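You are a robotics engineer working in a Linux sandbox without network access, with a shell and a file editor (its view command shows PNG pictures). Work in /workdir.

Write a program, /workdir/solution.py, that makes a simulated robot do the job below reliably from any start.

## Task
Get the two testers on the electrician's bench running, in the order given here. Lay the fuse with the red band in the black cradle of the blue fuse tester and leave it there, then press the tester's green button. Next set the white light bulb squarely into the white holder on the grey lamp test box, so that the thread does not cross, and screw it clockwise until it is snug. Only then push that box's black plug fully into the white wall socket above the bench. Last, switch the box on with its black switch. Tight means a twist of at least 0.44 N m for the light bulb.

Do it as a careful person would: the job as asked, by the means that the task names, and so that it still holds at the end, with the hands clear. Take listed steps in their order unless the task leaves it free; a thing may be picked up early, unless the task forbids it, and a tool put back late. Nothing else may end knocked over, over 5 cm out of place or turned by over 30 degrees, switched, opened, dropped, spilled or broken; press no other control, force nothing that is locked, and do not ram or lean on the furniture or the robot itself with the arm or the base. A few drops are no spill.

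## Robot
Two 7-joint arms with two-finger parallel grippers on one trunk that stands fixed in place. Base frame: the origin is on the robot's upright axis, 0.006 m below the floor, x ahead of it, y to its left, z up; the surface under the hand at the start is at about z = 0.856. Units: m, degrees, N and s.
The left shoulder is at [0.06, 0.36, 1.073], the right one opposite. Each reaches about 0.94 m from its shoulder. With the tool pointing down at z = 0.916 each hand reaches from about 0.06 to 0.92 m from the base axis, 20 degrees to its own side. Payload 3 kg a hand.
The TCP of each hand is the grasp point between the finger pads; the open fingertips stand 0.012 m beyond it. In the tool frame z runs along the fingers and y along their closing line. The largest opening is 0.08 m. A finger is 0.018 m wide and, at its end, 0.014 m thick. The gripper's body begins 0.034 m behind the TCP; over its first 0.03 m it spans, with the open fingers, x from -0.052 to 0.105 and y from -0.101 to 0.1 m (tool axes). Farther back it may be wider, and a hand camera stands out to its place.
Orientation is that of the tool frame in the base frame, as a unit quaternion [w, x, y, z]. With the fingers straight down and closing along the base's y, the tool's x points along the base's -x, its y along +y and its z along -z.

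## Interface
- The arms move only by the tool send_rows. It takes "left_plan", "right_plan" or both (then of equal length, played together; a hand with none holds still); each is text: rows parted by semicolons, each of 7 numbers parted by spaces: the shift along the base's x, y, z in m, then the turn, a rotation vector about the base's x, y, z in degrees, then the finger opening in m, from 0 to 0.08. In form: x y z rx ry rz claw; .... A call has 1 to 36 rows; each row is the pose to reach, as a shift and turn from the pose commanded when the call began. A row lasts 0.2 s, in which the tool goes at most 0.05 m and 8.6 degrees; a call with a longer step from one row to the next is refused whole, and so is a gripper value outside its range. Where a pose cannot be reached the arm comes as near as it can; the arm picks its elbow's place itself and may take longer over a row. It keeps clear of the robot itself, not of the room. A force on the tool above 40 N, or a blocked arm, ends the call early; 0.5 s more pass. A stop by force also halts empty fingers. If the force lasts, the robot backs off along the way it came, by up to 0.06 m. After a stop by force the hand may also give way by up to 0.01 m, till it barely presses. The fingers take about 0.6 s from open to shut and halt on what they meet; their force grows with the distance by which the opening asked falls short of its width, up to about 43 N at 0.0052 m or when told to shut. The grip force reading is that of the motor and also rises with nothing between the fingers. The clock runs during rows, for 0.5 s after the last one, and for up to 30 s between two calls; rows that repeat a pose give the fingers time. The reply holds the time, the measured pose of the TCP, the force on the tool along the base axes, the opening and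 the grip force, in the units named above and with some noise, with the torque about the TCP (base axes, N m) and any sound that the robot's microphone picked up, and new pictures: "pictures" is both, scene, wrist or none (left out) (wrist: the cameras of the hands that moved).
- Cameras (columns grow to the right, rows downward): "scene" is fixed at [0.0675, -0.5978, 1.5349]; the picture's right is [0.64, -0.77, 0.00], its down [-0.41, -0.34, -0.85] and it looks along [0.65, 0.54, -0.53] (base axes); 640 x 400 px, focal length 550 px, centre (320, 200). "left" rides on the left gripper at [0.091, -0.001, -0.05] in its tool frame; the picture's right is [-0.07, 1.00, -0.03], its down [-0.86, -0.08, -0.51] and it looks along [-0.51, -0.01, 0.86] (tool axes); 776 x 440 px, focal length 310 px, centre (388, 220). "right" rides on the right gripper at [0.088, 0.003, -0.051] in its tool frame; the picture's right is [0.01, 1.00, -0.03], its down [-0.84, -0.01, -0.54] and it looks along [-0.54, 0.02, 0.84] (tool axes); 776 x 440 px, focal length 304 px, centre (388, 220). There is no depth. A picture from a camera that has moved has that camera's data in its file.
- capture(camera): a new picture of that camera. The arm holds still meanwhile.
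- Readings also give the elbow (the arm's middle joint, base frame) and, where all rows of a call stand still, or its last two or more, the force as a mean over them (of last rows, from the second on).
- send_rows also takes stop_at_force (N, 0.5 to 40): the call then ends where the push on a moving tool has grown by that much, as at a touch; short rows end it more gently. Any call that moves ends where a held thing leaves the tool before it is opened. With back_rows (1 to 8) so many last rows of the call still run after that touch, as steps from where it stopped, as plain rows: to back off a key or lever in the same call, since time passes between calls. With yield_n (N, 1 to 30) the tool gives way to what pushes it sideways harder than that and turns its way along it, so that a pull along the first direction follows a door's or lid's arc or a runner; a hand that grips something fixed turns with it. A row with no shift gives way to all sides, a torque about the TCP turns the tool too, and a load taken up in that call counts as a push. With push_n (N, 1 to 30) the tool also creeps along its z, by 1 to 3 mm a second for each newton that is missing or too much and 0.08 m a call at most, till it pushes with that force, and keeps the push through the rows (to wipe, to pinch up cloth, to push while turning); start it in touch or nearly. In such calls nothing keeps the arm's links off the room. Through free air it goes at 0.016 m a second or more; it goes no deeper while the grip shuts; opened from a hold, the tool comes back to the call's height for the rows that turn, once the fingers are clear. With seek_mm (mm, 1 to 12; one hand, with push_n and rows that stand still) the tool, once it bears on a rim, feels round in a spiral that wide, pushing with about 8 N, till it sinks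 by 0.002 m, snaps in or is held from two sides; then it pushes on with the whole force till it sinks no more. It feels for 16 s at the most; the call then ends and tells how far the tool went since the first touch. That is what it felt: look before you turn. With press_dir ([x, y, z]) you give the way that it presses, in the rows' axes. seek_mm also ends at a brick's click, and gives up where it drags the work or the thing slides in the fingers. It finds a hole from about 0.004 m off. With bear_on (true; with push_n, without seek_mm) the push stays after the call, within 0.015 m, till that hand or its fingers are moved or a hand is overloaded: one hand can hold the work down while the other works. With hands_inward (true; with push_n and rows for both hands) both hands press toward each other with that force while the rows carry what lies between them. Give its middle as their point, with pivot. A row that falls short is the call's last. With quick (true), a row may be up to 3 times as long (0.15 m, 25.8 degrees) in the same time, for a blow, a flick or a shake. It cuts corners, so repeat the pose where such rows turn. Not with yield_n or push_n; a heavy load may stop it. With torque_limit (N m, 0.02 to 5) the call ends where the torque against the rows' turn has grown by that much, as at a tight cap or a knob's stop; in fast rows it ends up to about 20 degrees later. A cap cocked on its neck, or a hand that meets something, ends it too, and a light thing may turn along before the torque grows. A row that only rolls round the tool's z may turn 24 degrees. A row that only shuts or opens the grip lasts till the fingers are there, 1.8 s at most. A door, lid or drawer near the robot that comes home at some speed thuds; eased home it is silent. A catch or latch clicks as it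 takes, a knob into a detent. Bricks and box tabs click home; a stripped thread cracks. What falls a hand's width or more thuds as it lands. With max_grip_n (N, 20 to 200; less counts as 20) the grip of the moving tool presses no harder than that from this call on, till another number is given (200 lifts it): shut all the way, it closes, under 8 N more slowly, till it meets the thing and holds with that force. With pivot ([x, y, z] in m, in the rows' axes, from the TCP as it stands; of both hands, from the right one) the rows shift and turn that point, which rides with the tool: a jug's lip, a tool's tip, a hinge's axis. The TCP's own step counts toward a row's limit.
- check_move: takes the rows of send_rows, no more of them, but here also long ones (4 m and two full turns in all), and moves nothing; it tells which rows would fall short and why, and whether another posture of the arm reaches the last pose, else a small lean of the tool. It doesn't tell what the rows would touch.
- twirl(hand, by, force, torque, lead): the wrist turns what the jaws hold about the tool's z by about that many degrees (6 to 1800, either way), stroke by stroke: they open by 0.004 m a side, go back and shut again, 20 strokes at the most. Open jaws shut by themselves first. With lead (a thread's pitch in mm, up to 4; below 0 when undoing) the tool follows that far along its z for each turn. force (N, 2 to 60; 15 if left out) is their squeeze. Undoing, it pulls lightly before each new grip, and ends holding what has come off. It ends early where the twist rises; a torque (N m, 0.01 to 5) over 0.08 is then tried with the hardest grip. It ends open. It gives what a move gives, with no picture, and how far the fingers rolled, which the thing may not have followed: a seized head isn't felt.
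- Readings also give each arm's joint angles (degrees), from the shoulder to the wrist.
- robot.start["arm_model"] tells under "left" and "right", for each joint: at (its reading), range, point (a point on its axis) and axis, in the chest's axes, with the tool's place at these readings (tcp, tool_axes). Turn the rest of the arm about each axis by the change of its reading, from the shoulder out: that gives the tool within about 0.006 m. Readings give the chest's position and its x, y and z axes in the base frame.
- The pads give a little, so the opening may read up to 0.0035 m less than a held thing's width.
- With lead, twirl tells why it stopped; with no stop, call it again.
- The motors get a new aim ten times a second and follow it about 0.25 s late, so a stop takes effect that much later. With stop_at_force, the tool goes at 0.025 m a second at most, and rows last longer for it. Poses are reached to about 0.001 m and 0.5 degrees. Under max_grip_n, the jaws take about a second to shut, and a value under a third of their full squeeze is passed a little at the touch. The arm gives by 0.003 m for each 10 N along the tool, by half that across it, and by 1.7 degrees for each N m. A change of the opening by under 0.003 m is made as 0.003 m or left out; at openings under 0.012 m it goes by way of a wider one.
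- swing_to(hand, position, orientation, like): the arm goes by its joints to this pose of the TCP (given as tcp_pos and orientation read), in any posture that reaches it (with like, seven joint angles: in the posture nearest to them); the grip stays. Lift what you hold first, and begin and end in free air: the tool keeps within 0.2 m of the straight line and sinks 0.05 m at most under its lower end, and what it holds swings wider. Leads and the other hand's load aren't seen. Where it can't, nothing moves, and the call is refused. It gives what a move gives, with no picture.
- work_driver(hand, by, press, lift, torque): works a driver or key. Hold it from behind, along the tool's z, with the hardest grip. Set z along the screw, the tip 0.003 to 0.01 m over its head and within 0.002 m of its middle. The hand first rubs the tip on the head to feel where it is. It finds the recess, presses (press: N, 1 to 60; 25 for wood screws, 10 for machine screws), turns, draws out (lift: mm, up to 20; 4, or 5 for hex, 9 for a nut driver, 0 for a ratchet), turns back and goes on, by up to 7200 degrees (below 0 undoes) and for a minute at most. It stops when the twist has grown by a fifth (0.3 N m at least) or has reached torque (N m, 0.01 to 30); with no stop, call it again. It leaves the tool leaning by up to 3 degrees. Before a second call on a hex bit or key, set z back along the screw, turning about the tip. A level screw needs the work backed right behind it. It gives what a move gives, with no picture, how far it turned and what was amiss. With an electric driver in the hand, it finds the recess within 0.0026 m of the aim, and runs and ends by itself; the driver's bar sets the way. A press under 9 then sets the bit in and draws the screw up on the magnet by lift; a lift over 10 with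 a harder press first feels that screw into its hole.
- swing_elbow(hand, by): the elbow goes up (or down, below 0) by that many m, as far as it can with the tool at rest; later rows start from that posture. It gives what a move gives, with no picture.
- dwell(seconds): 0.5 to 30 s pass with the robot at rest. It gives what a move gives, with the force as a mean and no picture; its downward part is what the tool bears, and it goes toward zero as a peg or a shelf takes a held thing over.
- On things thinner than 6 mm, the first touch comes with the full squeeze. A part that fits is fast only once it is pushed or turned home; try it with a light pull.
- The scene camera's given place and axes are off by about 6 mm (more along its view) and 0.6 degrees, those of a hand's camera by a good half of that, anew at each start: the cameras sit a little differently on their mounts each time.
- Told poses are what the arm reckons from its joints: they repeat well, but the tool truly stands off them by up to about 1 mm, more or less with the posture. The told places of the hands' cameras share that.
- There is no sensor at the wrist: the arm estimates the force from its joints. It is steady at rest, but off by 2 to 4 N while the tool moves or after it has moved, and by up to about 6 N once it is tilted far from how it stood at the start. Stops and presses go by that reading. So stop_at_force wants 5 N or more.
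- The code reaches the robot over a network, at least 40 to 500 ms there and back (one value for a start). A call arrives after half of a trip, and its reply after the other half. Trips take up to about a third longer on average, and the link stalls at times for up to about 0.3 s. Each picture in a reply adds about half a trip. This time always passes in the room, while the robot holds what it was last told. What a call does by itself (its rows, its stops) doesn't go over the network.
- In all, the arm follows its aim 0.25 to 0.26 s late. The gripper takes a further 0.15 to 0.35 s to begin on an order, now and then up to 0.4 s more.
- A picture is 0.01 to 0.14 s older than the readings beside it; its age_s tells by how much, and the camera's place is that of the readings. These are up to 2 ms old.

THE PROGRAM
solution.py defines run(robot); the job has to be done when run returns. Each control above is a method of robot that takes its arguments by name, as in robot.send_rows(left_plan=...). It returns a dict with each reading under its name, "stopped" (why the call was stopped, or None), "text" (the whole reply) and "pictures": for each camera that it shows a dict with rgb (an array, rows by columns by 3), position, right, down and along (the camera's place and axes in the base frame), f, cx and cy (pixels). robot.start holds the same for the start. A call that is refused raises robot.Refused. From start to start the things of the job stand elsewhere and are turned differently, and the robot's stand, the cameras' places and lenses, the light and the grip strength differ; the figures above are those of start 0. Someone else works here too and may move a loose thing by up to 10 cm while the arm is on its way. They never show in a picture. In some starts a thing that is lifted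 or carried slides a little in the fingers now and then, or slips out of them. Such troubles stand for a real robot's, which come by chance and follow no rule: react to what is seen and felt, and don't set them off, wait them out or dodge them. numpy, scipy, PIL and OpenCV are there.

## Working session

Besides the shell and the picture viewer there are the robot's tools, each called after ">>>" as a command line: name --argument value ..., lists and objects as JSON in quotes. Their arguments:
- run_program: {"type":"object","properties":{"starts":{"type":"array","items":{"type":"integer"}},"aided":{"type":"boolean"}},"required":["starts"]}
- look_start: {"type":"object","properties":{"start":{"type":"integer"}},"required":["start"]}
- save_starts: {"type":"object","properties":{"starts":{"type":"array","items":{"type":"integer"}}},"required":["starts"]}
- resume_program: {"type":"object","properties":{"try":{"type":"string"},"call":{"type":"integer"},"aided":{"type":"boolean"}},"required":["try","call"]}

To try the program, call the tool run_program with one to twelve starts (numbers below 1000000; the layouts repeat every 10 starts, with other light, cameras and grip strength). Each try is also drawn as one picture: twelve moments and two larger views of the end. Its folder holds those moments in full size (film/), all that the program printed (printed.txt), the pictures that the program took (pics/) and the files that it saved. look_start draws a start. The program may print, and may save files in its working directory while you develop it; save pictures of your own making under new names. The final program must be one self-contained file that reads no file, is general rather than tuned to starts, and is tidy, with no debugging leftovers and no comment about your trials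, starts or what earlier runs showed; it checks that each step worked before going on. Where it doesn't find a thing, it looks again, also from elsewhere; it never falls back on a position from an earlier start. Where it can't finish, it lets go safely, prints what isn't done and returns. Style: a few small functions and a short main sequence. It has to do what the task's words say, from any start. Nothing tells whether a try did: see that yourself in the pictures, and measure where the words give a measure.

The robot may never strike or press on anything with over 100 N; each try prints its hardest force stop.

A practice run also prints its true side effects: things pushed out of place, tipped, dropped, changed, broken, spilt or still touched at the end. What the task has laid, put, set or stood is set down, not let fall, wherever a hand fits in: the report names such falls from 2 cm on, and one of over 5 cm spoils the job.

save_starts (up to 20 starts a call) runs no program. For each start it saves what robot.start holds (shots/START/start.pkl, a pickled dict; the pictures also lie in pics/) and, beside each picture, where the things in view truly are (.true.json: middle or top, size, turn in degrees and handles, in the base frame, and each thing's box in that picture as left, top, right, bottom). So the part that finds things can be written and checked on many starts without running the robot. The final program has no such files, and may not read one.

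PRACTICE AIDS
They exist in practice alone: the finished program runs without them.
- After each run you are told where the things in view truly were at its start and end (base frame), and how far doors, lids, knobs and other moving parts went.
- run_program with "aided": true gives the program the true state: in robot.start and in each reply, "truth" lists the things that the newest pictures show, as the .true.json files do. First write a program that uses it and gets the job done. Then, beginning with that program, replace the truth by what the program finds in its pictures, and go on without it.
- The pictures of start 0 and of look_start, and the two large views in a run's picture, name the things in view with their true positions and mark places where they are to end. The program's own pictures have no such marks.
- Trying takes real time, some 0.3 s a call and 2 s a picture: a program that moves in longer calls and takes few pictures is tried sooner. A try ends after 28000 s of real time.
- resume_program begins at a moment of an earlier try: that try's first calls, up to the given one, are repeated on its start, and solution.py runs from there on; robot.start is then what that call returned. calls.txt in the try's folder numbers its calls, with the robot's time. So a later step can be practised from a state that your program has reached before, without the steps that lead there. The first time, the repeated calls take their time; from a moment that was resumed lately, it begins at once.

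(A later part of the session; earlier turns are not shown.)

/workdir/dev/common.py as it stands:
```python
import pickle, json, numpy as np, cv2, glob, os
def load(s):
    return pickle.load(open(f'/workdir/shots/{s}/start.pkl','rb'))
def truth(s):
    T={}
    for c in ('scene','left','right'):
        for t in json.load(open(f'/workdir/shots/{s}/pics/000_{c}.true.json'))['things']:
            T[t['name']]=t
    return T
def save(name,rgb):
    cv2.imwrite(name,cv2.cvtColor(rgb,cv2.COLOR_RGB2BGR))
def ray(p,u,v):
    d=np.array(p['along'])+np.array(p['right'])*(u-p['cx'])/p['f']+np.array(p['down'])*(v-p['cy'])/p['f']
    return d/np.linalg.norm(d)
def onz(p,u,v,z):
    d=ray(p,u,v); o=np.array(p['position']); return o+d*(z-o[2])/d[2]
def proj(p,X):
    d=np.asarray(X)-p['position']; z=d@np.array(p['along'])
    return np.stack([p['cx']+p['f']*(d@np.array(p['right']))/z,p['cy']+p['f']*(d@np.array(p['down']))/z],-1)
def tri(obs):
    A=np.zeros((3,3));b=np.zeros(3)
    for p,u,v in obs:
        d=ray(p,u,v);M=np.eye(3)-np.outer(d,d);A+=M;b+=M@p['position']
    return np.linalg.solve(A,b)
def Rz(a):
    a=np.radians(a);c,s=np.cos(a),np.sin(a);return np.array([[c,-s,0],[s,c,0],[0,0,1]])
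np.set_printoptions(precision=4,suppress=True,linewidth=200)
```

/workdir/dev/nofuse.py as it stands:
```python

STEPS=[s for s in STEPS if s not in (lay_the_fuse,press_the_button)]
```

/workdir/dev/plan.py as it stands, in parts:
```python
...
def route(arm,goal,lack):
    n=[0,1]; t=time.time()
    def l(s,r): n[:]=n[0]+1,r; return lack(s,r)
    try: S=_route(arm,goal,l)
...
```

>>> run_program --starts '[8,1,4,7]' --aided true

```text
start 8: the program crashed; ended at 11 s after 10 calls; force stops 0; side effects: none; picture: runs/039_start8/film.png
truly, at the start (base frame, m): red fuse middle [0.394, 0.106, 0.864], turned -7.0 degrees; fuse cradle top [0.51, 0.194, 0.897], turned -90.0 degrees; fuse test button middle [0.595, 0.148, 0.901], slid to -0.0 (shut 0.0, open 0.004); lamp test box middle [0.782, -0.413, 0.903], turned 8.0 degrees; lamp test box plug middle [0.891, -0.282, 0.877], turned 113.0 degrees; lamp test box socket middle [0.922, -0.467, 1.025], turned -92.0 degrees; pins drawer middle [0.846, -0.064, 1.377], slid to 0.0253 (shut 0.0, open 0.128); couplers drawer middle [0.85, 0.036, 1.247], slid to 0.0251 (shut 0.0, open 0.128)
truly, at the end (base frame, m): red fuse middle [0.394, 0.106, 0.864], turned -7.0 degrees; fuse cradle top [0.51, 0.194, 0.897], turned -90.0 degrees; fuse test button middle [0.595, 0.148, 0.901], slid to -0.0 (shut 0.0, open 0.004); lamp test box middle [0.782, -0.413, 0.903], turned 8.0 degrees; lamp test box plug middle [0.891, -0.282, 0.877], turned 113.0 degrees; lamp test box socket middle [0.922, -0.467, 1.025], turned -92.0 degrees; single back box middle [0.431, -0.182, 0.873], turned -88.0 degrees; single back box middle [0.428, -0.093, 0.873], turned -88.0 degrees; double socket plate middle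 [0.429, -0.349, 0.869], turned -93.0 degrees; single back box middle [0.514, -0.189, 0.873], turned -87.0 degrees; double socket plate middle [0.43, -0.348, 0.86], turned -96.0 degrees; single back box middle [0.518, -0.091, 0.873], turned -91.0 degrees; voltage pen middle [0.537, 0.414, 0.864], turned -82.0 degrees
truly, parts that move: fuse test button slides from 0 (shut) to 4 (open) mm: -0 at the start, -0 to -0 on the way, -0 at the end; pins drawer slides from 0 (shut) to 128 (open) mm: 25.3 at the start, 25.3 to 25.3 on the way, 25.3 at the end; couplers drawer slides from 0 (shut) to 128 (open) mm: 25.1 at the start, 25.1 to 25.1 on the way, 25.1 at the end; lamp test switch turns from 0 (shut) to 50 (open) degrees: -0 at the start, -0 to -0 on the way, -0 at the end
Traceback (most recent call last):
  File "solution.py", line 1428, in run
    try: _run2(robot)
         ~~~~~^^^^^^^
  File "solution.py", line 1352, in run
    try: _run(SPY)
         ~~~~^^^^^
  File "solution.py", line 1307, in run
    trouble = persist(step, bench)
  File "solution.py", line 1295, in persist
    return step(bench)
  File "solution.py", line 1377, in g
    r=f(*a,**k)
  File "solution.py", line 1107, in find_the_bench
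    bench.ground = raised(bench.locate(SOCKET, 35, 3), -0.17)
                          ~~~~~~~~~~~~^^^^^^^^^^^^^^^
  File "solution.py", line 841, in locate
    self.notice([thing, *beside], self.look_at(middle, 0.2, pitch, count, thing), middle, 0.057)
                                  ~~~~~~~~~~~~^^^^^^^^^^^^^^^^^^^^^^^^^^^^^^^^^^
  File "solution.py", line 809, in look_at
    self.begin(options, wanted=0.04)
    ~~~~~~~~~~^^^^^^^^^^^^^^^^^^^^^^
  File "solution.py", line 757, in begin
    self.swing_to(posture)
    ~~~~~~~~~~~~~^^^^^^^^^
  File "solution.py", line 779, in swing_to
    arm.swing(joint_line(arm.route(posture, lack), 0.45 if load else 0.9))
                         ~~~~~~~~~^^^^^^^^^^^^^^^
  File "solution.py", line 1419, in _r
    S=_route(arm,goal,l)
  File "solution.py", line 655, in route
    band = evenly([self.joints, *self.chain.limited(bent(band, partial(lack, rigour=rigour))[1:-1]), goal])
                                                    ~~~~^^^^^^^^^^^^^^^^^^^^^^^^^^^^^^^^^^^^
  File "solution.py", line 687, in bent
    lacks = lack(band)
TypeError: _r.<locals>.l() got an unexpected keyword argument 'rigour'

start 1: the program crashed; ended at 12 s after 10 calls; force stops 0; side effects: none; picture: runs/039_start1/film.png
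truly, at the start (base frame, m): red fuse middle [0.589, 0.087, 0.861], turned 59.0 degrees; fuse cradle top [0.456, 0.269, 0.893], turned -94.0 degrees; fuse test button middle [0.538, 0.218, 0.897], slid to -0.0 (shut 0.0, open 0.004); lamp test box middle [0.752, -0.11, 0.899], turned -107.0 degrees; lamp test box plug middle [0.82, -0.34, 0.873], turned -61.0 degrees; lamp test box socket middle [0.857, -0.409, 1.022], turned -92.0 degrees; lamp test switch middle [0.659, -0.135, 0.881], turned to -0.0 degrees (shut 0.0, open 50.0); caps drawer middle [0.809, 0.093, 1.309], slid to -0.0 (shut 0.0, open 0.128); bushes packet middle [0.763, -0.006, 1.242], turned -96.0 degrees; tails drawer middle [0.812, 0.193, 1.309], slid to 0.0 (shut 0.0, open 0.128); couplers drawer middle [0.809, 0.093, 1.244], slid to -0.0 (shut 0.0, open 0.128); blanks drawer middle [0.809, 0.093, 1.374], slid to 0.0 (shut 0.0, open 0.128); tails packet middle [0.815, 0.193, 1.307], turned -92.0 degrees; buttons drawer middle [0.812, 0.193, 1.244], slid to 0.0 (shut 0.0, open 0.128); chocs drawer middle [0.812, 0.193, 1.374], slid to 0.0 (shut 0.0, open 0.128); bushes drawer middle [0.78, -0.006, 1.244], slid to 0.0254 (shut 0.0, open 0.128)
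truly, at the end (base frame, m): red fuse middle [0.589, 0.087, 0.861], turned 59.0 degrees; fuse cradle top [0.456, 0.269, 0.893], turned -94.0 degrees; fuse test button middle [0.538, 0.218, 0.897], slid to -0.0 (shut 0.0, open 0.004); lamp test box middle [0.752, -0.11, 0.899], turned -107.0 degrees; lamp test box plug middle [0.82, -0.34, 0.873], turned -61.0 degrees; lamp test box socket middle [0.857, -0.409, 1.022], turned -92.0 degrees; lamp test switch middle [0.659, -0.135, 0.881], turned to -0.0 degrees (shut 0.0, open 50.0); single back box middle [0.36, -0.125, 0.869], turned -92.0 degrees; double socket plate middle [0.361, -0.288, 0.865], turned -90.0 degrees; double socket plate middle [0.362, -0.287, 0.856], turned -93.0 degrees; single back box middle [0.462, -0.125, 0.869], turned -82.0 degrees; double socket plate middle [0.466, -0.295, 0.865], turned -90.0 degrees; voltage pen middle [0.47, 0.472, 0.861], turned -82.0 degrees; double socket plate middle [0.464, -0.294, 0.856], turned -93.0 degrees; single back box middle [0.361, -0.026, 0.869], turned -90.0 degrees; single back box middle [0.451, -0.031, 0.869], turned -96.0 degrees
truly, parts that move: fuse test button slides from 0 (shut) to 4 (open) mm: -0 at the start, -0 to -0 on the way, -0 at the end; lamp test switch turns from 0 (shut) to 50 (open) degrees: -0 at the start, -0 to -0 on the way, -0 at the end; caps drawer slides from 0 (shut) to 128 (open) mm: -0 at the start, -0 to -0 on the way, -0 at the end; tails drawer slides from 0 (shut) to 128 (open) mm: 0 at the start, 0 to 0 on the way, 0 at the end; couplers drawer slides from 0 (shut) to 128 (open) mm: -0 at the start, -0 to -0 on the way, -0 at the end; blanks drawer slides from 0 (shut) to 128 (open) mm: 0 at the start, 0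 to 0 on the way, 0 at the end; buttons drawer slides from 0 (shut) to 128 (open) mm: 0 at the start, 0 to 0 on the way, 0 at the end; chocs drawer slides from 0 (shut) to 128 (open) mm: 0 at the start, 0 to 0 on the way, 0 at the end
Traceback (most recent call last):
  File "solution.py", line 1428, in run
    try: _run2(robot)
         ~~~~~^^^^^^^
  File "solution.py", line 1352, in run
    try: _run(SPY)
         ~~~~^^^^^
  File "solution.py", line 1307, in run
    trouble = persist(step, bench)
  File "solution.py", line 1295, in persist
    return step(bench)
  File "solution.py", line 1377, in g
    r=f(*a,**k)
  File "solution.py", line 1107, in find_the_bench
    bench.ground = raised(bench.locate(SOCKET, 35, 3), -0.17)
                          ~~~~~~~~~~~~^^^^^^^^^^^^^^^
  File "solution.py", line 841, in locate
    self.notice([thing, *beside], self.look_at(middle, 0.2, pitch, count, thing), middle, 0.057)
                                  ~~~~~~~~~~~~^^^^^^^^^^^^^^^^^^^^^^^^^^^^^^^^^^
  File "solution.py", line 809, in look_at
    self.begin(options, wanted=0.04)
    ~~~~~~~~~~^^^^^^^^^^^^^^^^^^^^^^
  File "solution.py", line 757, in begin
    self.swing_to(posture)
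    ~~~~~~~~~~~~~^^^^^^^^^
  File "solution.py", line 779, in swing_to
    arm.swing(joint_line(arm.route(posture, lack), 0.45 if load else 0.9))
                         ~~~~~~~~~^^^^^^^^^^^^^^^
  File "solution.py", line 1419, in _r
    S=_route(arm,goal,l)
  File "solution.py", line 655, in route
    band = evenly([self.joints, *self.chain.limited(bent(band, partial(lack, rigour=rigour))[1:-1]), goal])
                                                    ~~~~^^^^^^^^^^^^^^^^^^^^^^^^^^^^^^^^^^^^
  File "solution.py", line 687, in bent
    lacks = lack(band)
TypeError: _r.<locals>.l() got an unexpected keyword argument 'rigour'

start 4: the program crashed; ended at 16 s after 10 calls; force stops 0; side effects: none; picture: runs/039_start4/film.png
truly, at the start (base frame, m): red fuse middle [0.409, 0.076, 0.849], turned -133.0 degrees; fuse cradle top [0.48, 0.271, 0.882], turned -85.0 degrees; fuse test button middle [0.568, 0.233, 0.886], slid to -0.0 (shut 0.0, open 0.004); lamp test box middle [0.839, -0.032, 0.888], turned -136.0 degrees; lamp test box plug middle [0.922, -0.267, 0.86], turned 19.0 degrees; lamp test box socket middle [0.964, -0.326, 1.01], turned -85.0 degrees; lamp test switch middle [0.746, -0.007, 0.869], turned to -0.0 degrees (shut 0.0, open 50.0); saddles drawer middle [0.882, -0.133, 1.297], slid to -0.0 (shut 0.0, open 0.128); markers drawer middle [0.882, -0.133, 1.232], slid to -0.0 (shut 0.0, open 0.128); earths drawer middle [0.882, -0.133, 1.362], slid to 0.0 (shut 0.0, open 0.128); lock rings packet middle [0.863, -0.037, 1.23], turned -74.0 degrees; blanks drawer middle [0.83, 0.164, 1.362], slid to 0.0254 (shut 0.0, open 0.128); crimps drawer middle [0.873, -0.033, 1.297], slid to 0.0 (shut 0.0, open 0.128); tails drawer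 middle [0.822, 0.264, 1.297], slid to 0.0252 (shut 0.0, open 0.128); ferrules drawer middle [0.831, 0.164, 1.427], slid to 0.0251 (shut 0.0, open 0.128); lock rings drawer middle [0.873, -0.033, 1.232], slid to 0.0 (shut 0.0, open 0.128)
truly, at the end (base frame, m): red fuse middle [0.409, 0.076, 0.849], turned -133.0 degrees; fuse cradle top [0.48, 0.271, 0.882], turned -85.0 degrees; fuse test button middle [0.568, 0.233, 0.886], slid to -0.0 (shut 0.0, open 0.004); lamp test box middle [0.839, -0.032, 0.888], turned -136.0 degrees; lamp test box plug middle [0.922, -0.267, 0.86], turned 19.0 degrees; lamp test box socket middle [0.964, -0.326, 1.01], turned -85.0 degrees; lamp test switch middle [0.746, -0.007, 0.869], turned to -0.0 degrees (shut 0.0, open 50.0); double socket plate middle [0.462, -0.269, 0.854], turned -84.0 degrees; single back box middle [0.442, -0.099, 0.858], turned -84.0 degrees; double socket plate middle [0.463, -0.268, 0.845], turned -87.0 degrees; voltage pen middle [0.474, 0.502, 0.849], turned -75.0 degrees; single back box middle [0.432, -0.012, 0.858], turned -81.0 degrees
truly, parts that move: fuse test button slides from 0 (shut) to 4 (open) mm: -0 at the start, -0 to -0 on the way, -0 at the end; lamp test switch turns from 0 (shut) to 50 (open) degrees: -0 at the start, -0 to -0 on the way, -0 at the end; saddles drawer slides from 0 (shut) to 128 (open) mm: -0 at the start, -0 to -0 on the way, -0 at the end; markers drawer slides from 0 (shut) to 128 (open) mm: -0 at the start, -0 to -0 on the way, -0 at the end; earths drawer slides from 0 (shut) to 128 (open) mm: 0 at the start, 0 to 0 on the way, 0 at the end; blanks drawer slides from 0 (shut) to 128 (open) mm: 25.4 at the start, 25.4 to 25.4 on the way, 25.4 at the end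; crimps drawer slides from 0 (shut) to 128 (open) mm: 0 at the start, 0 to 0 on the way, 0 at the end; tails drawer slides from 0 (shut) to 128 (open) mm: 25.2 at the start, 25.2 to 25.2 on the way, 25.2 at the end
Traceback (most recent call last):
  File "solution.py", line 1428, in run
    try: _run2(robot)
         ~~~~~^^^^^^^
  File "solution.py", line 1352, in run
    try: _run(SPY)
         ~~~~^^^^^
  File "solution.py", line 1307, in run
    trouble = persist(step, bench)
  File "solution.py", line 1295, in persist
    return step(bench)
  File "solution.py", line 1377, in g
    r=f(*a,**k)
  File "solution.py", line 1107, in find_the_bench
    bench.ground = raised(bench.locate(SOCKET, 35, 3), -0.17)
                          ~~~~~~~~~~~~^^^^^^^^^^^^^^^
  File "solution.py", line 841, in locate
    self.notice([thing, *beside], self.look_at(middle, 0.2, pitch, count, thing), middle, 0.057)
                                  ~~~~~~~~~~~~^^^^^^^^^^^^^^^^^^^^^^^^^^^^^^^^^^
  File "solution.py", line 809, in look_at
    self.begin(options, wanted=0.04)
    ~~~~~~~~~~^^^^^^^^^^^^^^^^^^^^^^
  File "solution.py", line 757, in begin
    self.swing_to(posture)
    ~~~~~~~~~~~~~^^^^^^^^^
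  File "solution.py", line 779, in swing_to
    arm.swing(joint_line(arm.route(posture, lack), 0.45 if load else 0.9))
                         ~~~~~~~~~^^^^^^^^^^^^^^^
  File "solution.py", line 1419, in _r
    S=_route(arm,goal,l)
  File "solution.py", line 655, in route
    band = evenly([self.joints, *self.chain.limited(bent(band, partial(lack, rigour=rigour))[1:-1]), goal])
                                                    ~~~~^^^^^^^^^^^^^^^^^^^^^^^^^^^^^^^^^^^^
  File "solution.py", line 687, in bent
    lacks = lack(band)
TypeError: _r.<locals>.l() got an unexpected keyword argument 'rigour'

start 7: the program crashed; ended at 11 s after 10 calls; force stops 0; side effects: none; picture: runs/039_start7/film.png
truly, at the start (base frame, m): red fuse middle [0.395, 0.271, 0.851], turned 54.0 degrees; fuse cradle top [0.497, 0.288, 0.883], turned -86.0 degrees; fuse test button middle [0.585, 0.249, 0.887], slid to -0.0 (shut 0.0, open 0.004); lamp test box middle [0.842, -0.09, 0.889], turned -117.0 degrees; lamp test box plug middle [0.917, -0.258, 0.865], turned -13.0 degrees; lamp test box socket middle [0.963, -0.324, 1.012], turned -85.0 degrees; lamp test switch middle [0.746, -0.098, 0.871], turned to -0.0 degrees (shut 0.0, open 50.0); links packet middle [0.801, 0.366, 1.297], turned -89.0 degrees; lugs packet middle [0.801, 0.366, 1.362], turned -89.0 degrees; links drawer middle [0.818, 0.367, 1.299], slid to 0.0251 (shut 0.0, open 0.128); lugs drawer middle [0.818, 0.367, 1.364], slid to 0.0251 (shut 0.0, open 0.128); grommets packet middle [0.801, 0.366, 1.427], turned -89.0 degrees; tails drawer middle [0.851, 0.269, 1.299], slid to 0.0 (shut 0.0, open 0.128); chocs drawer middle [0.851, 0.269, 1.364], slid to 0.0 (shut 0.0, open 0.128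); buttons drawer middle [0.851, 0.269, 1.234], slid to 0.0 (shut 0.0, open 0.128); grommets drawer middle [0.818, 0.367, 1.429], slid to 0.0252 (shut 0.0, open 0.128)
truly, at the end (base frame, m): red fuse middle [0.395, 0.271, 0.851], turned 54.0 degrees; fuse cradle top [0.497, 0.288, 0.883], turned -86.0 degrees; fuse test button middle [0.585, 0.249, 0.887], slid to -0.0 (shut 0.0, open 0.004); lamp test box middle [0.842, -0.09, 0.889], turned -117.0 degrees; lamp test box plug middle [0.917, -0.258, 0.865], turned -13.0 degrees; lamp test box socket middle [0.963, -0.324, 1.012], turned -85.0 degrees; lamp test switch middle [0.746, -0.098, 0.871], turned to -0.0 degrees (shut 0.0, open 50.0); double socket plate middle [0.461, -0.262, 0.855], turned -84.0 degrees; single back box middle [0.438, -0.095, 0.859], turned -81.0 degrees; double socket plate middle [0.462, -0.261, 0.846], turned -88.0 degrees; voltage pen middle [0.48, 0.509, 0.851], turned -75.0 degrees
truly, parts that move: fuse test button slides from 0 (shut) to 4 (open) mm: -0 at the start, -0 to -0 on the way, -0 at the end; lamp test switch turns from 0 (shut) to 50 (open) degrees: -0 at the start, -0 to -0 on the way, -0 at the end; links drawer slides from 0 (shut) to 128 (open) mm: 25.1 at the start, 25.1 to 25.1 on the way, 25.1 at the end; lugs drawer slides from 0 (shut) to 128 (open) mm: 25.1 at the start, 25.1 to 25.1 on the way, 25.1 at the end; tails drawer slides from 0 (shut) to 128 (open) mm: 0 at the start, 0 to 0 on the way, 0 at the end; chocs drawer slides from 0 (shut) to 128 (open) mm: 0 at the start, 0 to 0 on the way, 0 at the end; buttons drawer slides from 0 (shut) to 128 (open) mm: 0 at the start, 0 to 0 on the way, 0 at the end; grommets drawer slides from 0 (shut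) to 128 (open) mm: 25.2 at the start, 25.2 to 25.2 on the way, 25.2 at the end
Traceback (most recent call last):
  File "solution.py", line 1428, in run
    try: _run2(robot)
         ~~~~~^^^^^^^
  File "solution.py", line 1352, in run
    try: _run(SPY)
         ~~~~^^^^^
  File "solution.py", line 1307, in run
    trouble = persist(step, bench)
  File "solution.py", line 1295, in persist
    return step(bench)
  File "solution.py", line 1377, in g
    r=f(*a,**k)
  File "solution.py", line 1107, in find_the_bench
    bench.ground = raised(bench.locate(SOCKET, 35, 3), -0.17)
                          ~~~~~~~~~~~~^^^^^^^^^^^^^^^
  File "solution.py", line 841, in locate
    self.notice([thing, *beside], self.look_at(middle, 0.2, pitch, count, thing), middle, 0.057)
                                  ~~~~~~~~~~~~^^^^^^^^^^^^^^^^^^^^^^^^^^^^^^^^^^
  File "solution.py", line 809, in look_at
    self.begin(options, wanted=0.04)
    ~~~~~~~~~~^^^^^^^^^^^^^^^^^^^^^^
  File "solution.py", line 757, in begin
    self.swing_to(posture)
    ~~~~~~~~~~~~~^^^^^^^^^
  File "solution.py", line 779, in swing_to
    arm.swing(joint_line(arm.route(posture, lack), 0.45 if load else 0.9))
                         ~~~~~~~~~^^^^^^^^^^^^^^^
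  File "solution.py", line 1419, in _r
    S=_route(arm,goal,l)
  File "solution.py", line 655, in route
    band = evenly([self.joints, *self.chain.limited(bent(band, partial(lack, rigour=rigour))[1:-1]), goal])
                                                    ~~~~^^^^^^^^^^^^^^^^^^^^^^^^^^^^^^^^^^^^
  File "solution.py", line 687, in bent
    lacks = lack(band)
TypeError: _r.<locals>.l() got an unexpected keyword argument 'rigour'
```

```bash
cd /workdir && sed -i 's/def l(s,r): n\[:\]=n\[0\]+1,r; return lack(s,r)/def l(s,rigour): n[:]=n[0]+1,rigour; return lack(s,rigour)/' dev/plan.py dev/dbg2.py; dev/pp all 1 3 4 7 8 18| sed 's/first.*o80 [0-9]s] <L[^>]*>//'; dev/mk dev/nofuse.py; python3 -m pyflakes solution.py 2>&1 | head -3
```

```text
ok  1 all  <623 r0.88 s4 d3 1s> [c5.7 -21/40/-0.6>-35/114/-0.5 gap13/13 o68 0s] <L162 r1.00 s6 d7 0s> [c0.0 -17/40/+0.6>-17/4/+0.1 gap14 o30 0s] calls 93 11s
ok  3 all  [c3.0 40/44/-0.6>-11/60/+0.9 gap8/32 o50 1s] <L104 r1.00 s5 d4 0s> [c3.5 -4/40/-0.6>-9/40/-0.6 gap23 o80 1s] slide -5deg [-0.019  0.006] [c1.5 59/43/+0.6>8/15/+0.1 gap11 o30 0s] calls 126 18s
ok  4 all  [c5.0 6/30/-0.4>-28/66/+0.5 gap17/30 o68 0s] <L268 r1.00 s4 d5 0s> [c0.2 -46/50/+0.8>-46/14/+0.2 gap12 o30 0s] calls 88 11s
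ok  7 all  [c7.2 63/62/+0.9>39/60/+0.9 gap4/23 o50 0s] <L3 r1.00 s2 d2 0s> put plug [-0.11 -0.02] -48 [c0.5 47/20/-0.3>5/110/-0.9 gap44/21 o50 0s] <L290 r1.00 s7 d7 1s> [c0.1 -27/45/+0.7>-27/9/+0.2 gap17 o30 0s] calls 112 18s
ok  18 all  <1526 r0.78 s8 d7 7s> [c3.9 12/41/+0.6>7/50/-0.8 gap7/17 o50 0s] <L1382 r0.78 s12 d6 6s> [c2.5 68/0/-0.0>63/0/-0.0 gap37 o80 1s] slide -5deg [-0.012 -0.016] [c0.2 93/50/+0.8>93/14/+0.2 gap10 o30 0s] calls 110 29s
ok  8 all  <1676 r0.69 s8 d6 6s> [c3.9 12/41/+0.6>7/50/-0.8 gap7/17 o50 0s] <L3110 r0.48 s12 d8 17s> [c2.5 68/0/-0.0>63/0/-0.0 gap37 o80 1s] slide -5deg [-0.019 -0.006] [c1.8 76/52/+0.8>50/20/+0.2 gap9 o30 0s] calls 113 43s
python3.13: No module named pyflakes
```

>>> run_program --starts '[8,1,4,7]' --aided true

```text
start 8: the program ran to its end; ended at 348 s after 197 calls; force stops 0; side effects: none; picture: runs/040_start8/film.png
truly, at the start (base frame, m): red fuse middle [0.394, 0.106, 0.864], turned -7.0 degrees; fuse cradle top [0.51, 0.194, 0.897], turned -90.0 degrees; fuse test button middle [0.595, 0.148, 0.901], slid to -0.0 (shut 0.0, open 0.004); lamp test box middle [0.782, -0.413, 0.903], turned 8.0 degrees; lamp test box plug middle [0.891, -0.282, 0.877], turned 113.0 degrees; lamp test box socket middle [0.922, -0.467, 1.025], turned -92.0 degrees; pins drawer middle [0.846, -0.064, 1.377], slid to 0.0253 (shut 0.0, open 0.128); couplers drawer middle [0.85, 0.036, 1.247], slid to 0.0251 (shut 0.0, open 0.128)
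truly, at the end (base frame, m): red fuse middle [0.394, 0.106, 0.864], turned -7.0 degrees; fuse cradle top [0.51, 0.194, 0.897], turned -90.0 degrees; fuse test button middle [0.595, 0.148, 0.901], slid to -0.0 (shut 0.0, open 0.004); lamp test box middle [0.796, -0.369, 0.903], turned 23.0 degrees; lamp test box plug middle [0.908, -0.467, 1.025], turned -91.0 degrees; lamp test box socket middle [0.922, -0.467, 1.025], turned -92.0 degrees; double socket plate middle [0.429, -0.349, 0.869], turned -93.0 degrees; double socket plate middle [0.43, -0.348, 0.86], turned -96.0 degrees; double socket plate middle [0.531, -0.353, 0.869], turned -90.0 degrees; cable connector middle [0.454, -0.585, 0.865], turned -2.0 degrees; voltage pen middle [0.537, 0.414, 0.864], turned -82.0 degrees; double socket plate middle [0.529, -0.351, 0.86], turned -94.0 degrees; cable connector middle [0.43, -0.628, 0.865], turned 97.0 degrees; cable connector middle [0.495, -0.589, 0.865], turned -61.0 degrees
truly, parts that move: fuse test button slides from 0 (shut) to 4 (open) mm: -0 at the start, -0 to -0 on the way, -0 at the end; pins drawer slides from 0 (shut) to 128 (open) mm: 25.3 at the start, 25.3 to 25.3 on the way, 25.3 at the end; couplers drawer slides from 0 (shut) to 128 (open) mm: 25.1 at the start, 25.1 to 25.1 on the way, 25.1 at the end; lamp test switch turns from 0 (shut) to 50 (open) degrees: -0 at the start, -0 to -0 on the way, -0 at the end; markers drawer slides from 0 (shut) to 128 (open) mm: 25.4 at the start, 25.4 to 25.4 on the way, 25.4 at the end; lock rings drawer slides from 0 (shut) to 128 (open) mm: 25.3 at the start, 25.3 to 25.3 on the way, 25.3 at the end; earths drawer slides from 0 (shut) to 128 (open) mm: 25.3 at the start, 25.3 to 25.3 on the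 way, 25.3 at the end; saddles drawer slides from 0 (shut) to 128 (open) mm: -0 at the start, -0 to -0 on the way, -0 at the end
Not done, as the right hand finds no clear way: switch on

start 1: the program ran to its end; ended at 511 s after 298 calls; force stops 3, the hardest at 52 N; side effects: none; picture: runs/040_start1/film.png
truly, at the start (base frame, m): red fuse middle [0.589, 0.087, 0.861], turned 59.0 degrees; fuse cradle top [0.456, 0.269, 0.893], turned -94.0 degrees; fuse test button middle [0.538, 0.218, 0.897], slid to -0.0 (shut 0.0, open 0.004); lamp test box middle [0.752, -0.11, 0.899], turned -107.0 degrees; lamp test box plug middle [0.82, -0.34, 0.873], turned -61.0 degrees; lamp test box socket middle [0.857, -0.409, 1.022], turned -92.0 degrees; lamp test switch middle [0.659, -0.135, 0.881], turned to -0.0 degrees (shut 0.0, open 50.0); caps drawer middle [0.809, 0.093, 1.309], slid to -0.0 (shut 0.0, open 0.128); bushes packet middle [0.763, -0.006, 1.242], turned -96.0 degrees; tails drawer middle [0.812, 0.193, 1.309], slid to 0.0 (shut 0.0, open 0.128); couplers drawer middle [0.809, 0.093, 1.244], slid to -0.0 (shut 0.0, open 0.128); blanks drawer middle [0.809, 0.093, 1.374], slid to 0.0 (shut 0.0, open 0.128); tails packet middle [0.815, 0.193, 1.307], turned -92.0 degrees; buttons drawer middle [0.812, 0.193, 1.244], slid to 0.0 (shut 0.0, open 0.128); chocs drawer middle [0.812, 0.193, 1.374], slid to 0.0 (shut 0.0, open 0.128); bushes drawer middle [0.78, -0.006, 1.244], slid to 0.0254 (shut 0.0, open 0.128)
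truly, at the end (base frame, m): red fuse middle [0.589, 0.087, 0.861], turned 59.0 degrees; fuse cradle top [0.456, 0.269, 0.893], turned -94.0 degrees; fuse test button middle [0.538, 0.218, 0.897], slid to -0.0 (shut 0.0, open 0.004); lamp test box middle [0.785, -0.268, 0.899], turned -116.0 degrees; lamp test box plug middle [0.686, -0.451, 0.872], turned -5.0 degrees; lamp test box socket middle [0.857, -0.409, 1.022], turned -92.0 degrees; lamp test switch middle [0.689, -0.276, 0.881], turned to -0.0 degrees (shut 0.0, open 50.0); cable connector middle [0.39, -0.527, 0.862], turned -2.0 degrees; double socket plate middle [0.361, -0.288, 0.865], turned -90.0 degrees; cable connector middle [0.43, -0.531, 0.862], turned -61.0 degrees; double socket plate middle [0.362, -0.287, 0.856], turned -93.0 degrees; voltage pen middle [0.47, 0.472, 0.861], turned -82.0 degrees; cable connector middle [0.365, -0.571, 0.862], turned 97.0 degrees; connectors bin middle [0.428, -0.575, 0.887], turned -92.0 degrees; cable connector middle [0.413, -0.567, 0.862], turned 65.0 degrees; double socket plate middle [0.466, -0.295, 0.865], turned -90.0 degrees
truly, parts that move: fuse test button slides from 0 (shut) to 4 (open) mm: -0 at the start, -0 to -0 on the way, -0 at the end; lamp test switch turns from 0 (shut) to 50 (open) degrees: -0 at the start, -0 to -0 on the way, -0 at the end; caps drawer slides from 0 (shut) to 128 (open) mm: -0 at the start, -0 to -0 on the way, -0 at the end; tails drawer slides from 0 (shut) to 128 (open) mm: 0 at the start, 0 to 0 on the way, 0 at the end; couplers drawer slides from 0 (shut) to 128 (open) mm: -0 at the start, -0 to -0 on the way, -0 at the end; blanks drawer slides from 0 (shut) to 128 (open) mm: 0 at the start, 0 to 0 on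 the way, 0 at the end; buttons drawer slides from 0 (shut) to 128 (open) mm: 0 at the start, 0 to 0 on the way, 0 at the end; chocs drawer slides from 0 (shut) to 128 (open) mm: 0 at the start, 0 to 0 on the way, 0 at the end
Not done, as the right arm was stopped on its way: plug in, switch on

start 4: the program ran to its end; ended at 546 s after 238 calls; force stops 2, the hardest at 51 N; side effects: none; picture: runs/040_start4/film.png
truly, at the start (base frame, m): red fuse middle [0.409, 0.076, 0.849], turned -133.0 degrees; fuse cradle top [0.48, 0.271, 0.882], turned -85.0 degrees; fuse test button middle [0.568, 0.233, 0.886], slid to -0.0 (shut 0.0, open 0.004); lamp test box middle [0.839, -0.032, 0.888], turned -136.0 degrees; lamp test box plug middle [0.922, -0.267, 0.86], turned 19.0 degrees; lamp test box socket middle [0.964, -0.326, 1.01], turned -85.0 degrees; lamp test switch middle [0.746, -0.007, 0.869], turned to -0.0 degrees (shut 0.0, open 50.0); saddles drawer middle [0.882, -0.133, 1.297], slid to -0.0 (shut 0.0, open 0.128); markers drawer middle [0.882, -0.133, 1.232], slid to -0.0 (shut 0.0, open 0.128); earths drawer middle [0.882, -0.133, 1.362], slid to 0.0 (shut 0.0, open 0.128); lock rings packet middle [0.863, -0.037, 1.23], turned -74.0 degrees; blanks drawer middle [0.83, 0.164, 1.362], slid to 0.0254 (shut 0.0, open 0.128); crimps drawer middle [0.873, -0.033, 1.297], slid to 0.0 (shut 0.0, open 0.128); tails drawer middle [0.822, 0.264, 1.297], slid to 0.0252 (shut 0.0, open 0.128); ferrules drawer middle [0.831, 0.164, 1.427], slid to 0.0251 (shut 0.0, open 0.128); lock rings drawer middle [0.873, -0.033, 1.232], slid to 0.0 (shut 0.0, open 0.128)
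truly, at the end (base frame, m): red fuse middle [0.409, 0.076, 0.849], turned -133.0 degrees; fuse cradle top [0.48, 0.271, 0.882], turned -85.0 degrees; fuse test button middle [0.568, 0.233, 0.886], slid to -0.0 (shut 0.0, open 0.004); lamp test box middle [0.868, -0.271, 0.888], turned -107.0 degrees; lamp test box plug middle [0.951, -0.327, 1.01], turned -85.0 degrees; lamp test box socket middle [0.964, -0.326, 1.01], turned -85.0 degrees; lamp test switch middle [0.774, -0.294, 0.881], turned to 50.0 degrees (shut 0.0, open 50.0); voltage pen middle [0.474, 0.502, 0.849], turned -75.0 degrees; double socket plate middle [0.462, -0.269, 0.854], turned -84.0 degrees; cable connector middle [0.515, -0.5, 0.85], turned 5.0 degrees; cable connector middle [0.495, -0.546, 0.85], turned 104.0 degrees
truly, parts that move: fuse test button slides from 0 (shut) to 4 (open) mm: -0 at the start, -0 to -0 on the way, -0 at the end; lamp test switch turns from 0 (shut) to 50 (open) degrees: -0 at the start, -0 to 50 on the way, 50 at the end; saddles drawer slides from 0 (shut) to 128 (open) mm: -0 at the start, -0 to -0 on the way, -0 at the end; markers drawer slides from 0 (shut) to 128 (open) mm: -0 at the start, -0 to -0 on the way, -0 at the end; earths drawer slides from 0 (shut) to 128 (open) mm: 0 at the start, 0 to 0 on the way, 0 at the end; blanks drawer slides from 0 (shut) to 128 (open) mm: 25.4 at the start, 25.4 to 25.4 on the way, 25.4 at the end; crimps drawer slides from 0 (shut) to 128 (open) mm: 0 at the start, 0 to 0 on the way, 0 at the end; tails drawer slides from 0 (shut) to 128 (open) mm: 25.2 at the start, 25.2 to 25.2 on the way, 25.2 at the end

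start 7: the program ran to its end; ended at 370 s after 196 calls; force stops 0; side effects: none; picture: runs/040_start7/film.png
truly, at the start (base frame, m): red fuse middle [0.395, 0.271, 0.851], turned 54.0 degrees; fuse cradle top [0.497, 0.288, 0.883], turned -86.0 degrees; fuse test button middle [0.585, 0.249, 0.887], slid to -0.0 (shut 0.0, open 0.004); lamp test box middle [0.842, -0.09, 0.889], turned -117.0 degrees; lamp test box plug middle [0.917, -0.258, 0.865], turned -13.0 degrees; lamp test box socket middle [0.963, -0.324, 1.012], turned -85.0 degrees; lamp test switch middle [0.746, -0.098, 0.871], turned to -0.0 degrees (shut 0.0, open 50.0); links packet middle [0.801, 0.366, 1.297], turned -89.0 degrees; lugs packet middle [0.801, 0.366, 1.362], turned -89.0 degrees; links drawer middle [0.818, 0.367, 1.299], slid to 0.0251 (shut 0.0, open 0.128); lugs drawer middle [0.818, 0.367, 1.364], slid to 0.0251 (shut 0.0, open 0.128); grommets packet middle [0.801, 0.366, 1.427], turned -89.0 degrees; tails drawer middle [0.851, 0.269, 1.299], slid to 0.0 (shut 0.0, open 0.128); chocs drawer middle [0.851, 0.269, 1.364], slid to 0.0 (shut 0.0, open 0.128); buttons drawer middle [0.851, 0.269, 1.234], slid to 0.0 (shut 0.0, open 0.128); grommets drawer middle [0.818, 0.367, 1.429], slid to 0.0252 (shut 0.0, open 0.128)
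truly, at the end (base frame, m): red fuse middle [0.395, 0.271, 0.851], turned 54.0 degrees; fuse cradle top [0.497, 0.288, 0.883], turned -86.0 degrees; fuse test button middle [0.585, 0.249, 0.887], slid to -0.0 (shut 0.0, open 0.004); lamp test box middle [0.845, -0.095, 0.889], turned -112.0 degrees; lamp test box plug middle [0.948, -0.271, 0.86], turned -22.0 degrees; lamp test box socket middle [0.963, -0.324, 1.012], turned -85.0 degrees; lamp test switch middle [0.75, -0.11, 0.871], turned to -0.0 degrees (shut 0.0, open 50.0); voltage pen middle [0.48, 0.509, 0.851], turned -75.0 degrees; cable connector middle [0.512, -0.494, 0.852], turned 5.0 degrees; double socket plate middle [0.461, -0.262, 0.855], turned -84.0 degrees; cable connector middle [0.492, -0.539, 0.852], turned 103.0 degrees
truly, parts that move: fuse test button slides from 0 (shut) to 4 (open) mm: -0 at the start, -0 to -0 on the way, -0 at the end; lamp test switch turns from 0 (shut) to 50 (open) degrees: -0 at the start, -0 to -0 on the way, -0 at the end; links drawer slides from 0 (shut) to 128 (open) mm: 25.1 at the start, 25.1 to 25.1 on the way, 25.1 at the end; lugs drawer slides from 0 (shut) to 128 (open) mm: 25.1 at the start, 25.1 to 25.1 on the way, 25.1 at the end; tails drawer slides from 0 (shut) to 128 (open) mm: 0 at the start, 0 to 0 on the way, 0 at the end; chocs drawer slides from 0 (shut) to 128 (open) mm: 0 at the start, 0 to 0 on the way, 0 at the end; buttons drawer slides from 0 (shut) to 128 (open) mm: 0 at the start, 0 to 0 on the way, 0 at the end; grommets drawer slides from 0 (shut) to 128 (open) mm: 25.2 at the start, 25.2 to 25.2 on the way, 25.2 at the end
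Not done, as the right hand finds no clear way: plug in, switch on
```

```bash
cd /workdir && A='## plug_in' W=135 dev/lg 040 '^[!]|FAILED|chose|##|slide|route|fit plug' | sed "s/ M \[[^]]*\]//; s/ r t [0-9.]*//"
```

```text
=== 040_start1
## plug_in call 100 cpu 26
# route 1698 rigour 0.61 4
#11 [110] fit plug sup 0.73 ev 153 err [1.1 0.5 -1.2] yaw -61 tilt 2.1 (true -61 1)
# chose cost 5.0 -22/38/-0.6 -> -34/114/-0.5 gap 10 13 open 0.068
# slide [-0.9 0.4 -0.5] [-0.2 -0.1 0.1] w 0.0538
# chose cost 0.0 -34/114/-0.5 -> -34/114/-0.5 gap 13 open 0.064
!124 swing_to [0.7993, -0.4359, 1.0011] F [2.7, 1.7, -1.7] w 0.0538 dq 12.6 stopped (right hand): the 
#! FAILED the right arm was stopped on its way
# slide [-0.1 -0.1 -1.] [-0.2 -0. 0.1] w 0.0538
# chose cost 0.0 -23/38/-0.6 -> -23/38/-0.6 gap 13 open 0.064
## set_down call 134 cpu 32
!135 [0.8214, -0.3401, 0.8855] F [-1.1, 1.0, 1.6] w 0.0538 {'force': 6} 
## plug_in call 137 cpu 32
#15 [148] fit plug sup 0.52 ev 68 err [0.1 0.9 -1.4] yaw -33 tilt 56.5 (true -32 56)
#16 [156] fit plug sup 0.65 ev 124 err [0.7 0.4 -1.8] yaw -31 tilt 56.4 (true -32 56)
# chose cost 4.7 -7/7/0.1 -> 80/60/0.9 gap 5 16 open 0.050
#! FAILED the plug is no longer where it was
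## plug_in call 164 cpu 43
#18 [177] fit plug sup 0.59 ev 103 err [1.4 -0.6 -2.] yaw -20 tilt 51.5 (true -19 51)
# chose cost 2.2 -84/34/0.5 -> -17/109/-0.9 gap 5 7 open 0.050
# slide [-1.6 -0.4 5.7] [6.3 12.7 -3.4] w 0.0372
#! FAILED the right hand finds no clear way
# slide [0.1 -0. -0.1] [0. -0. -0.] w 0.0372
# chose cost 0.2 56/34/-0.5 -> 56/34/-0.5 gap 28 open 0.047
## set_down call 194 cpu 48
## plug_in call 197 cpu 48
#22 [210] fit plug sup 0.66 ev 104 err [0.5 0.9 -2.4] yaw -39 tilt 45.4 (true -38 45)
#23 [218] fit plug sup 0.54 ev 68 err [0.3 0.7 -1.7] yaw -38 tilt 45.6 (true -38 45)
# chose cost 2.4 27/16/0.2 -> 43/60/0.9 gap 19 16 open 0.050
# slide [1.8 -0.7 1.5] [-0.1 -0. 0.] w 0.037
# chose cost 0.0 44/60/0.9 -> 44/60/0.9 gap 14 open 0.047
## set_down call 232 cpu 60
!233 [0.6819, -0.3995, 0.8818] F [-0.6, 3.5, 0.6] w 0.037 {'force': 6} 
#! FAILED the right hand finds no clear way
#26 [246] fit plug sup 0.69 ev 106 err [0.2 0.5 -2.7] yaw -41 tilt 46.3 (true -42 45)
#27 [257] fit plug sup 0.60 ev 76 err [-1. 0.5 -1.5] yaw -44 tilt 45.8 (true -42 45)
# chose cost 2.0 -113/38/0.6 -> -16/100/-1.0 gap 8 10 open 0.050
# route 1589 rigour 0.69 6
# slide [-0.1 -0.9 -0.8] [10.5 -2.8 0.1] w 0.0367
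# chose cost 0.0 -5/97/-1.0 -> -5/97/-1.0 gap 35 open 0.047
!280 swing_to [0.8075, -0.4367, 1.037] F [2.2, 2.4, 0.8] w 0.0365 dq 14.0 stopped (right hand): the fo
#! FAILED the right arm was stopped on its way
# slide [2.1 -1. -1.7] [0.1 1.5 1.3] w 0.0365
# chose cost 0.2 24/9/-0.2 -> 24/9/-0.2 gap 52 open 0.046
!285 swing_to [0.7994, -0.4359, 0.989] F [-0.6, 1.8, 2.8] w 0.0365 dq 20.0 stopped (right hand): the fo
#! FAILED the right arm was stopped on its way
# slide [0.4 1. -0.6] [0.1 1.1 -0.8] w 0.0365
# chose cost 0.2 27/10/-0.2 -> 27/10/-0.2 gap 52 open 0.046
## set_down call 292 cpu 73
!293 [0.7103, -0.3971, 0.8845] F [-1.8, 1.7, -0.3] w 0.0365 {'force': 6} 
=== 040_start4
## plug_in call 100 cpu 25
#11 [109] fit plug sup 0.76 ev 189 err [0.5 0.3 0.2] yaw 2 tilt 20.3 (true 3 21)
# chose cost 4.8 2/23/-0.3 -> -17/71/0.6 gap 10 33 open 0.068
# slide [0.1 0.3 -0.2] [-0. 0.3 -0.] w 0.0539
# chose cost 0.0 -18/71/0.6 -> -18/71/0.6 gap 33 open 0.064
# slide [0. -0. -0.5] [-0.1 0.1 0.] w 0.0536
!127 [0.9172, -0.3341, 1.0118] F [-3.5, 0.8, -0.7] w 0.0536 {'force': 6} 
!128 [0.9208, -0.3304, 1.01] F [-6.0, 1.4, -0.6] w 0.0536 {'push_n': 12, 'seek_mm': 6} 
# slide [-0.2 0.1 -0.] [-0.1 0.1 0.] w 0.0536
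# slide [0.2 0. -0.2] [-0.1 0.1 0.] w 0.0536
!133 [0.9193, -0.336, 1.0095] F [-4.3, 1.2, 0.2] w 0.0536 {'force': 6} 
!134 [0.9212, -0.3317, 1.0112] F [-4.7, 1.1, -2.1] w 0.0536 {'push_n': 12, 'seek_mm': 6} 
# slide [-0.2 -0.2 0.3] [-0.1 0.1 0.] w 0.0536
# slide [0.1 0.1 0.] [-0. 0.1 0.] w 0.0536
!139 [0.9194, -0.3345, 1.0096] F [-6.9, 1.7, -0.5] w 0.0536 {'force': 6} 
!140 [0.9215, -0.3315, 1.0106] F [-6.5, -0.5, -3.0] w 0.0536 {'push_n': 12, 'seek_mm': 6} 
# slide [-0. 0. -0.1] [-0.1 0.1 0.] w 0.0536
# slide [-0.2 -0.2 -0.1] [-0. 0.1 0.] w 0.0536
!145 [0.9198, -0.3319, 1.0084] F [-2.7, 1.7, 0.4] w 0.0536 {'force': 6} 
!146 [0.9258, -0.3296, 1.0127] F [-6.1, 3.1, -1.7] w 0.0536 {'push_n': 12, 'seek_mm': 6} 
# slide [-0.6 -0.7 0.8] [0.5 -1.6 0.8] w 0.0536
!149 [0.9362, -0.3296, 1.0097] F [-8.4, 3.1, -3.1] w 0.0536 {'push_n': 30} 
#26 [165] fit plug sup 0.64 ev 136 err [0.1 0.6 -0.5] yaw -85 tilt 89.8 (true -85 91)
# chose cost 0.5 5/70/-0.9 -> 5/70/-0.9 gap 55 open 0.000
!170 [0.9148, -0.3302, 1.0141] F [-10.3, 0.8, 5.1] w 0.0 {'force': 38} snap 
#28 [184] fit plug sup 0.62 ev 127 err [-0.2 0.5 -0.1] yaw -82 tilt 89.1 (true -85 90)
## switch_on call 184 cpu 38
# chose cost 0.0 -18/40/0.6 -> -18/4/0.1 gap 14 open 0.030
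!224 [0.7619, -0.2899, 0.8784] F [1.5, -1.4, 2.6] w 0.0297 click 
=== 040_start7
## plug_in call 78 cpu 25
#11 [93] fit plug sup 0.63 ev 116 err [-0.2 -0.1 -1.1] yaw -19 tilt 15.2 (true -19 16)
# chose cost 4.2 53/57/0.8 -> 92/50/0.8 gap 8 28 open 0.050
#! FAILED the plug is not in the hand
## plug_in call 106 cpu 34
#13 [117] fit plug sup 0.66 ev 138 err [-0.2 -0.3 -1.] yaw -17 tilt 29.9 (true -16 30)
# chose cost 3.4 -35/37/0.3 -> -3/71/-0.9 gap 6 41 open 0.050
# route 1704 rigour 0.61 5
#! FAILED the plug is not in the hand
## plug_in call 130 cpu 39
#15 [142] fit plug sup 0.43 ev 25 err [-28.6 -3.4 -1.9] yaw 111 tilt 45.3 (true -22 70)
#16 [152] fit plug sup 0.64 ev 91 err [-4.4 1. -11.6] yaw -15 tilt 16.9 (true -22 70)
#17 [160] fit plug sup 0.46 ev 47 err [-5.2 2.3 -7.8] yaw -26 tilt 15.7 (true -22 70)
#18 [166] fit plug sup 0.73 ev 108 err [2.9 0.8 -7.5] yaw -28 tilt 73.5 (true -22 70)
#19 [175] fit plug sup 0.63 ev 108 err [-0.1 -0.5 -2.1] yaw -21 tilt 68.7 (true -22 70)
#! FAILED the right hand finds no clear way
## plug_in call 175 cpu 59
#20 [187] fit plug sup 0.57 ev 98 err [-0.2 -0.5 -2.4] yaw -22 tilt 67.1 (true -22 70)
#! FAILED the right hand finds no clear way
## plug_in call 187 cpu 66
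#21 [194] fit plug sup 0.65 ev 124 err [0.3 -0.4 -1.8] yaw -22 tilt 68.9 (true -22 70)
#! FAILED the right hand finds no clear way
=== 040_start8
## plug_in call 78 cpu 27
# route 2649 rigour 0.48 6
#11 [88] fit plug sup 0.78 ev 176 err [0.8 0.2 -1.2] yaw 113 tilt 0.8 (true 113 1)
# chose cost 3.9 12/42/0.6 -> 8/50/-0.8 gap 7 20 open 0.050
# slide [-0.5 1.4 -0.5] [-0.1 0. 0.1] w 0.0384
# chose cost 0.0 8/50/-0.8 -> 8/50/-0.8 gap 19 open 0.048
# route 1881 rigour 0.69 12
# slide [0.4 0.3 -0.] [0.1 0.1 -0.1] w 0.0378
!114 [0.876, -0.468, 1.0122] F [0.5, -0.1, 1.6] w 0.0378 {'force': 6} 
!115 [0.882, -0.4673, 1.012] F [1.5, 0.9, 0.2] w 0.0378 {'push_n': 12, 'seek_mm': 6} 
# slide [-0.4 -0.2 -0.6] [-0.1 0. 0.1] w 0.0378
!117 [0.8908, -0.4671, 1.0127] F [-29.3, 7.4, -1.9] w 0.0378 {'push_n': 30} snap 
#17 [127] fit plug sup 0.73 ev 166 err [-0.4 0.8 -0.3] yaw -91 tilt 89.9 (true -91 90)
## switch_on call 127 cpu 40
#! FAILED the right hand finds no clear way
## switch_on call 142 cpu 44
#! FAILED the right hand finds no clear way
## switch_on call 155 cpu 48
#! FAILED the right hand finds no clear way
## switch_on call 168 cpu 51
#! FAILED the right hand finds no clear way
## switch_on call 181 cpu 55
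#! FAILED the right hand finds no clear way
```

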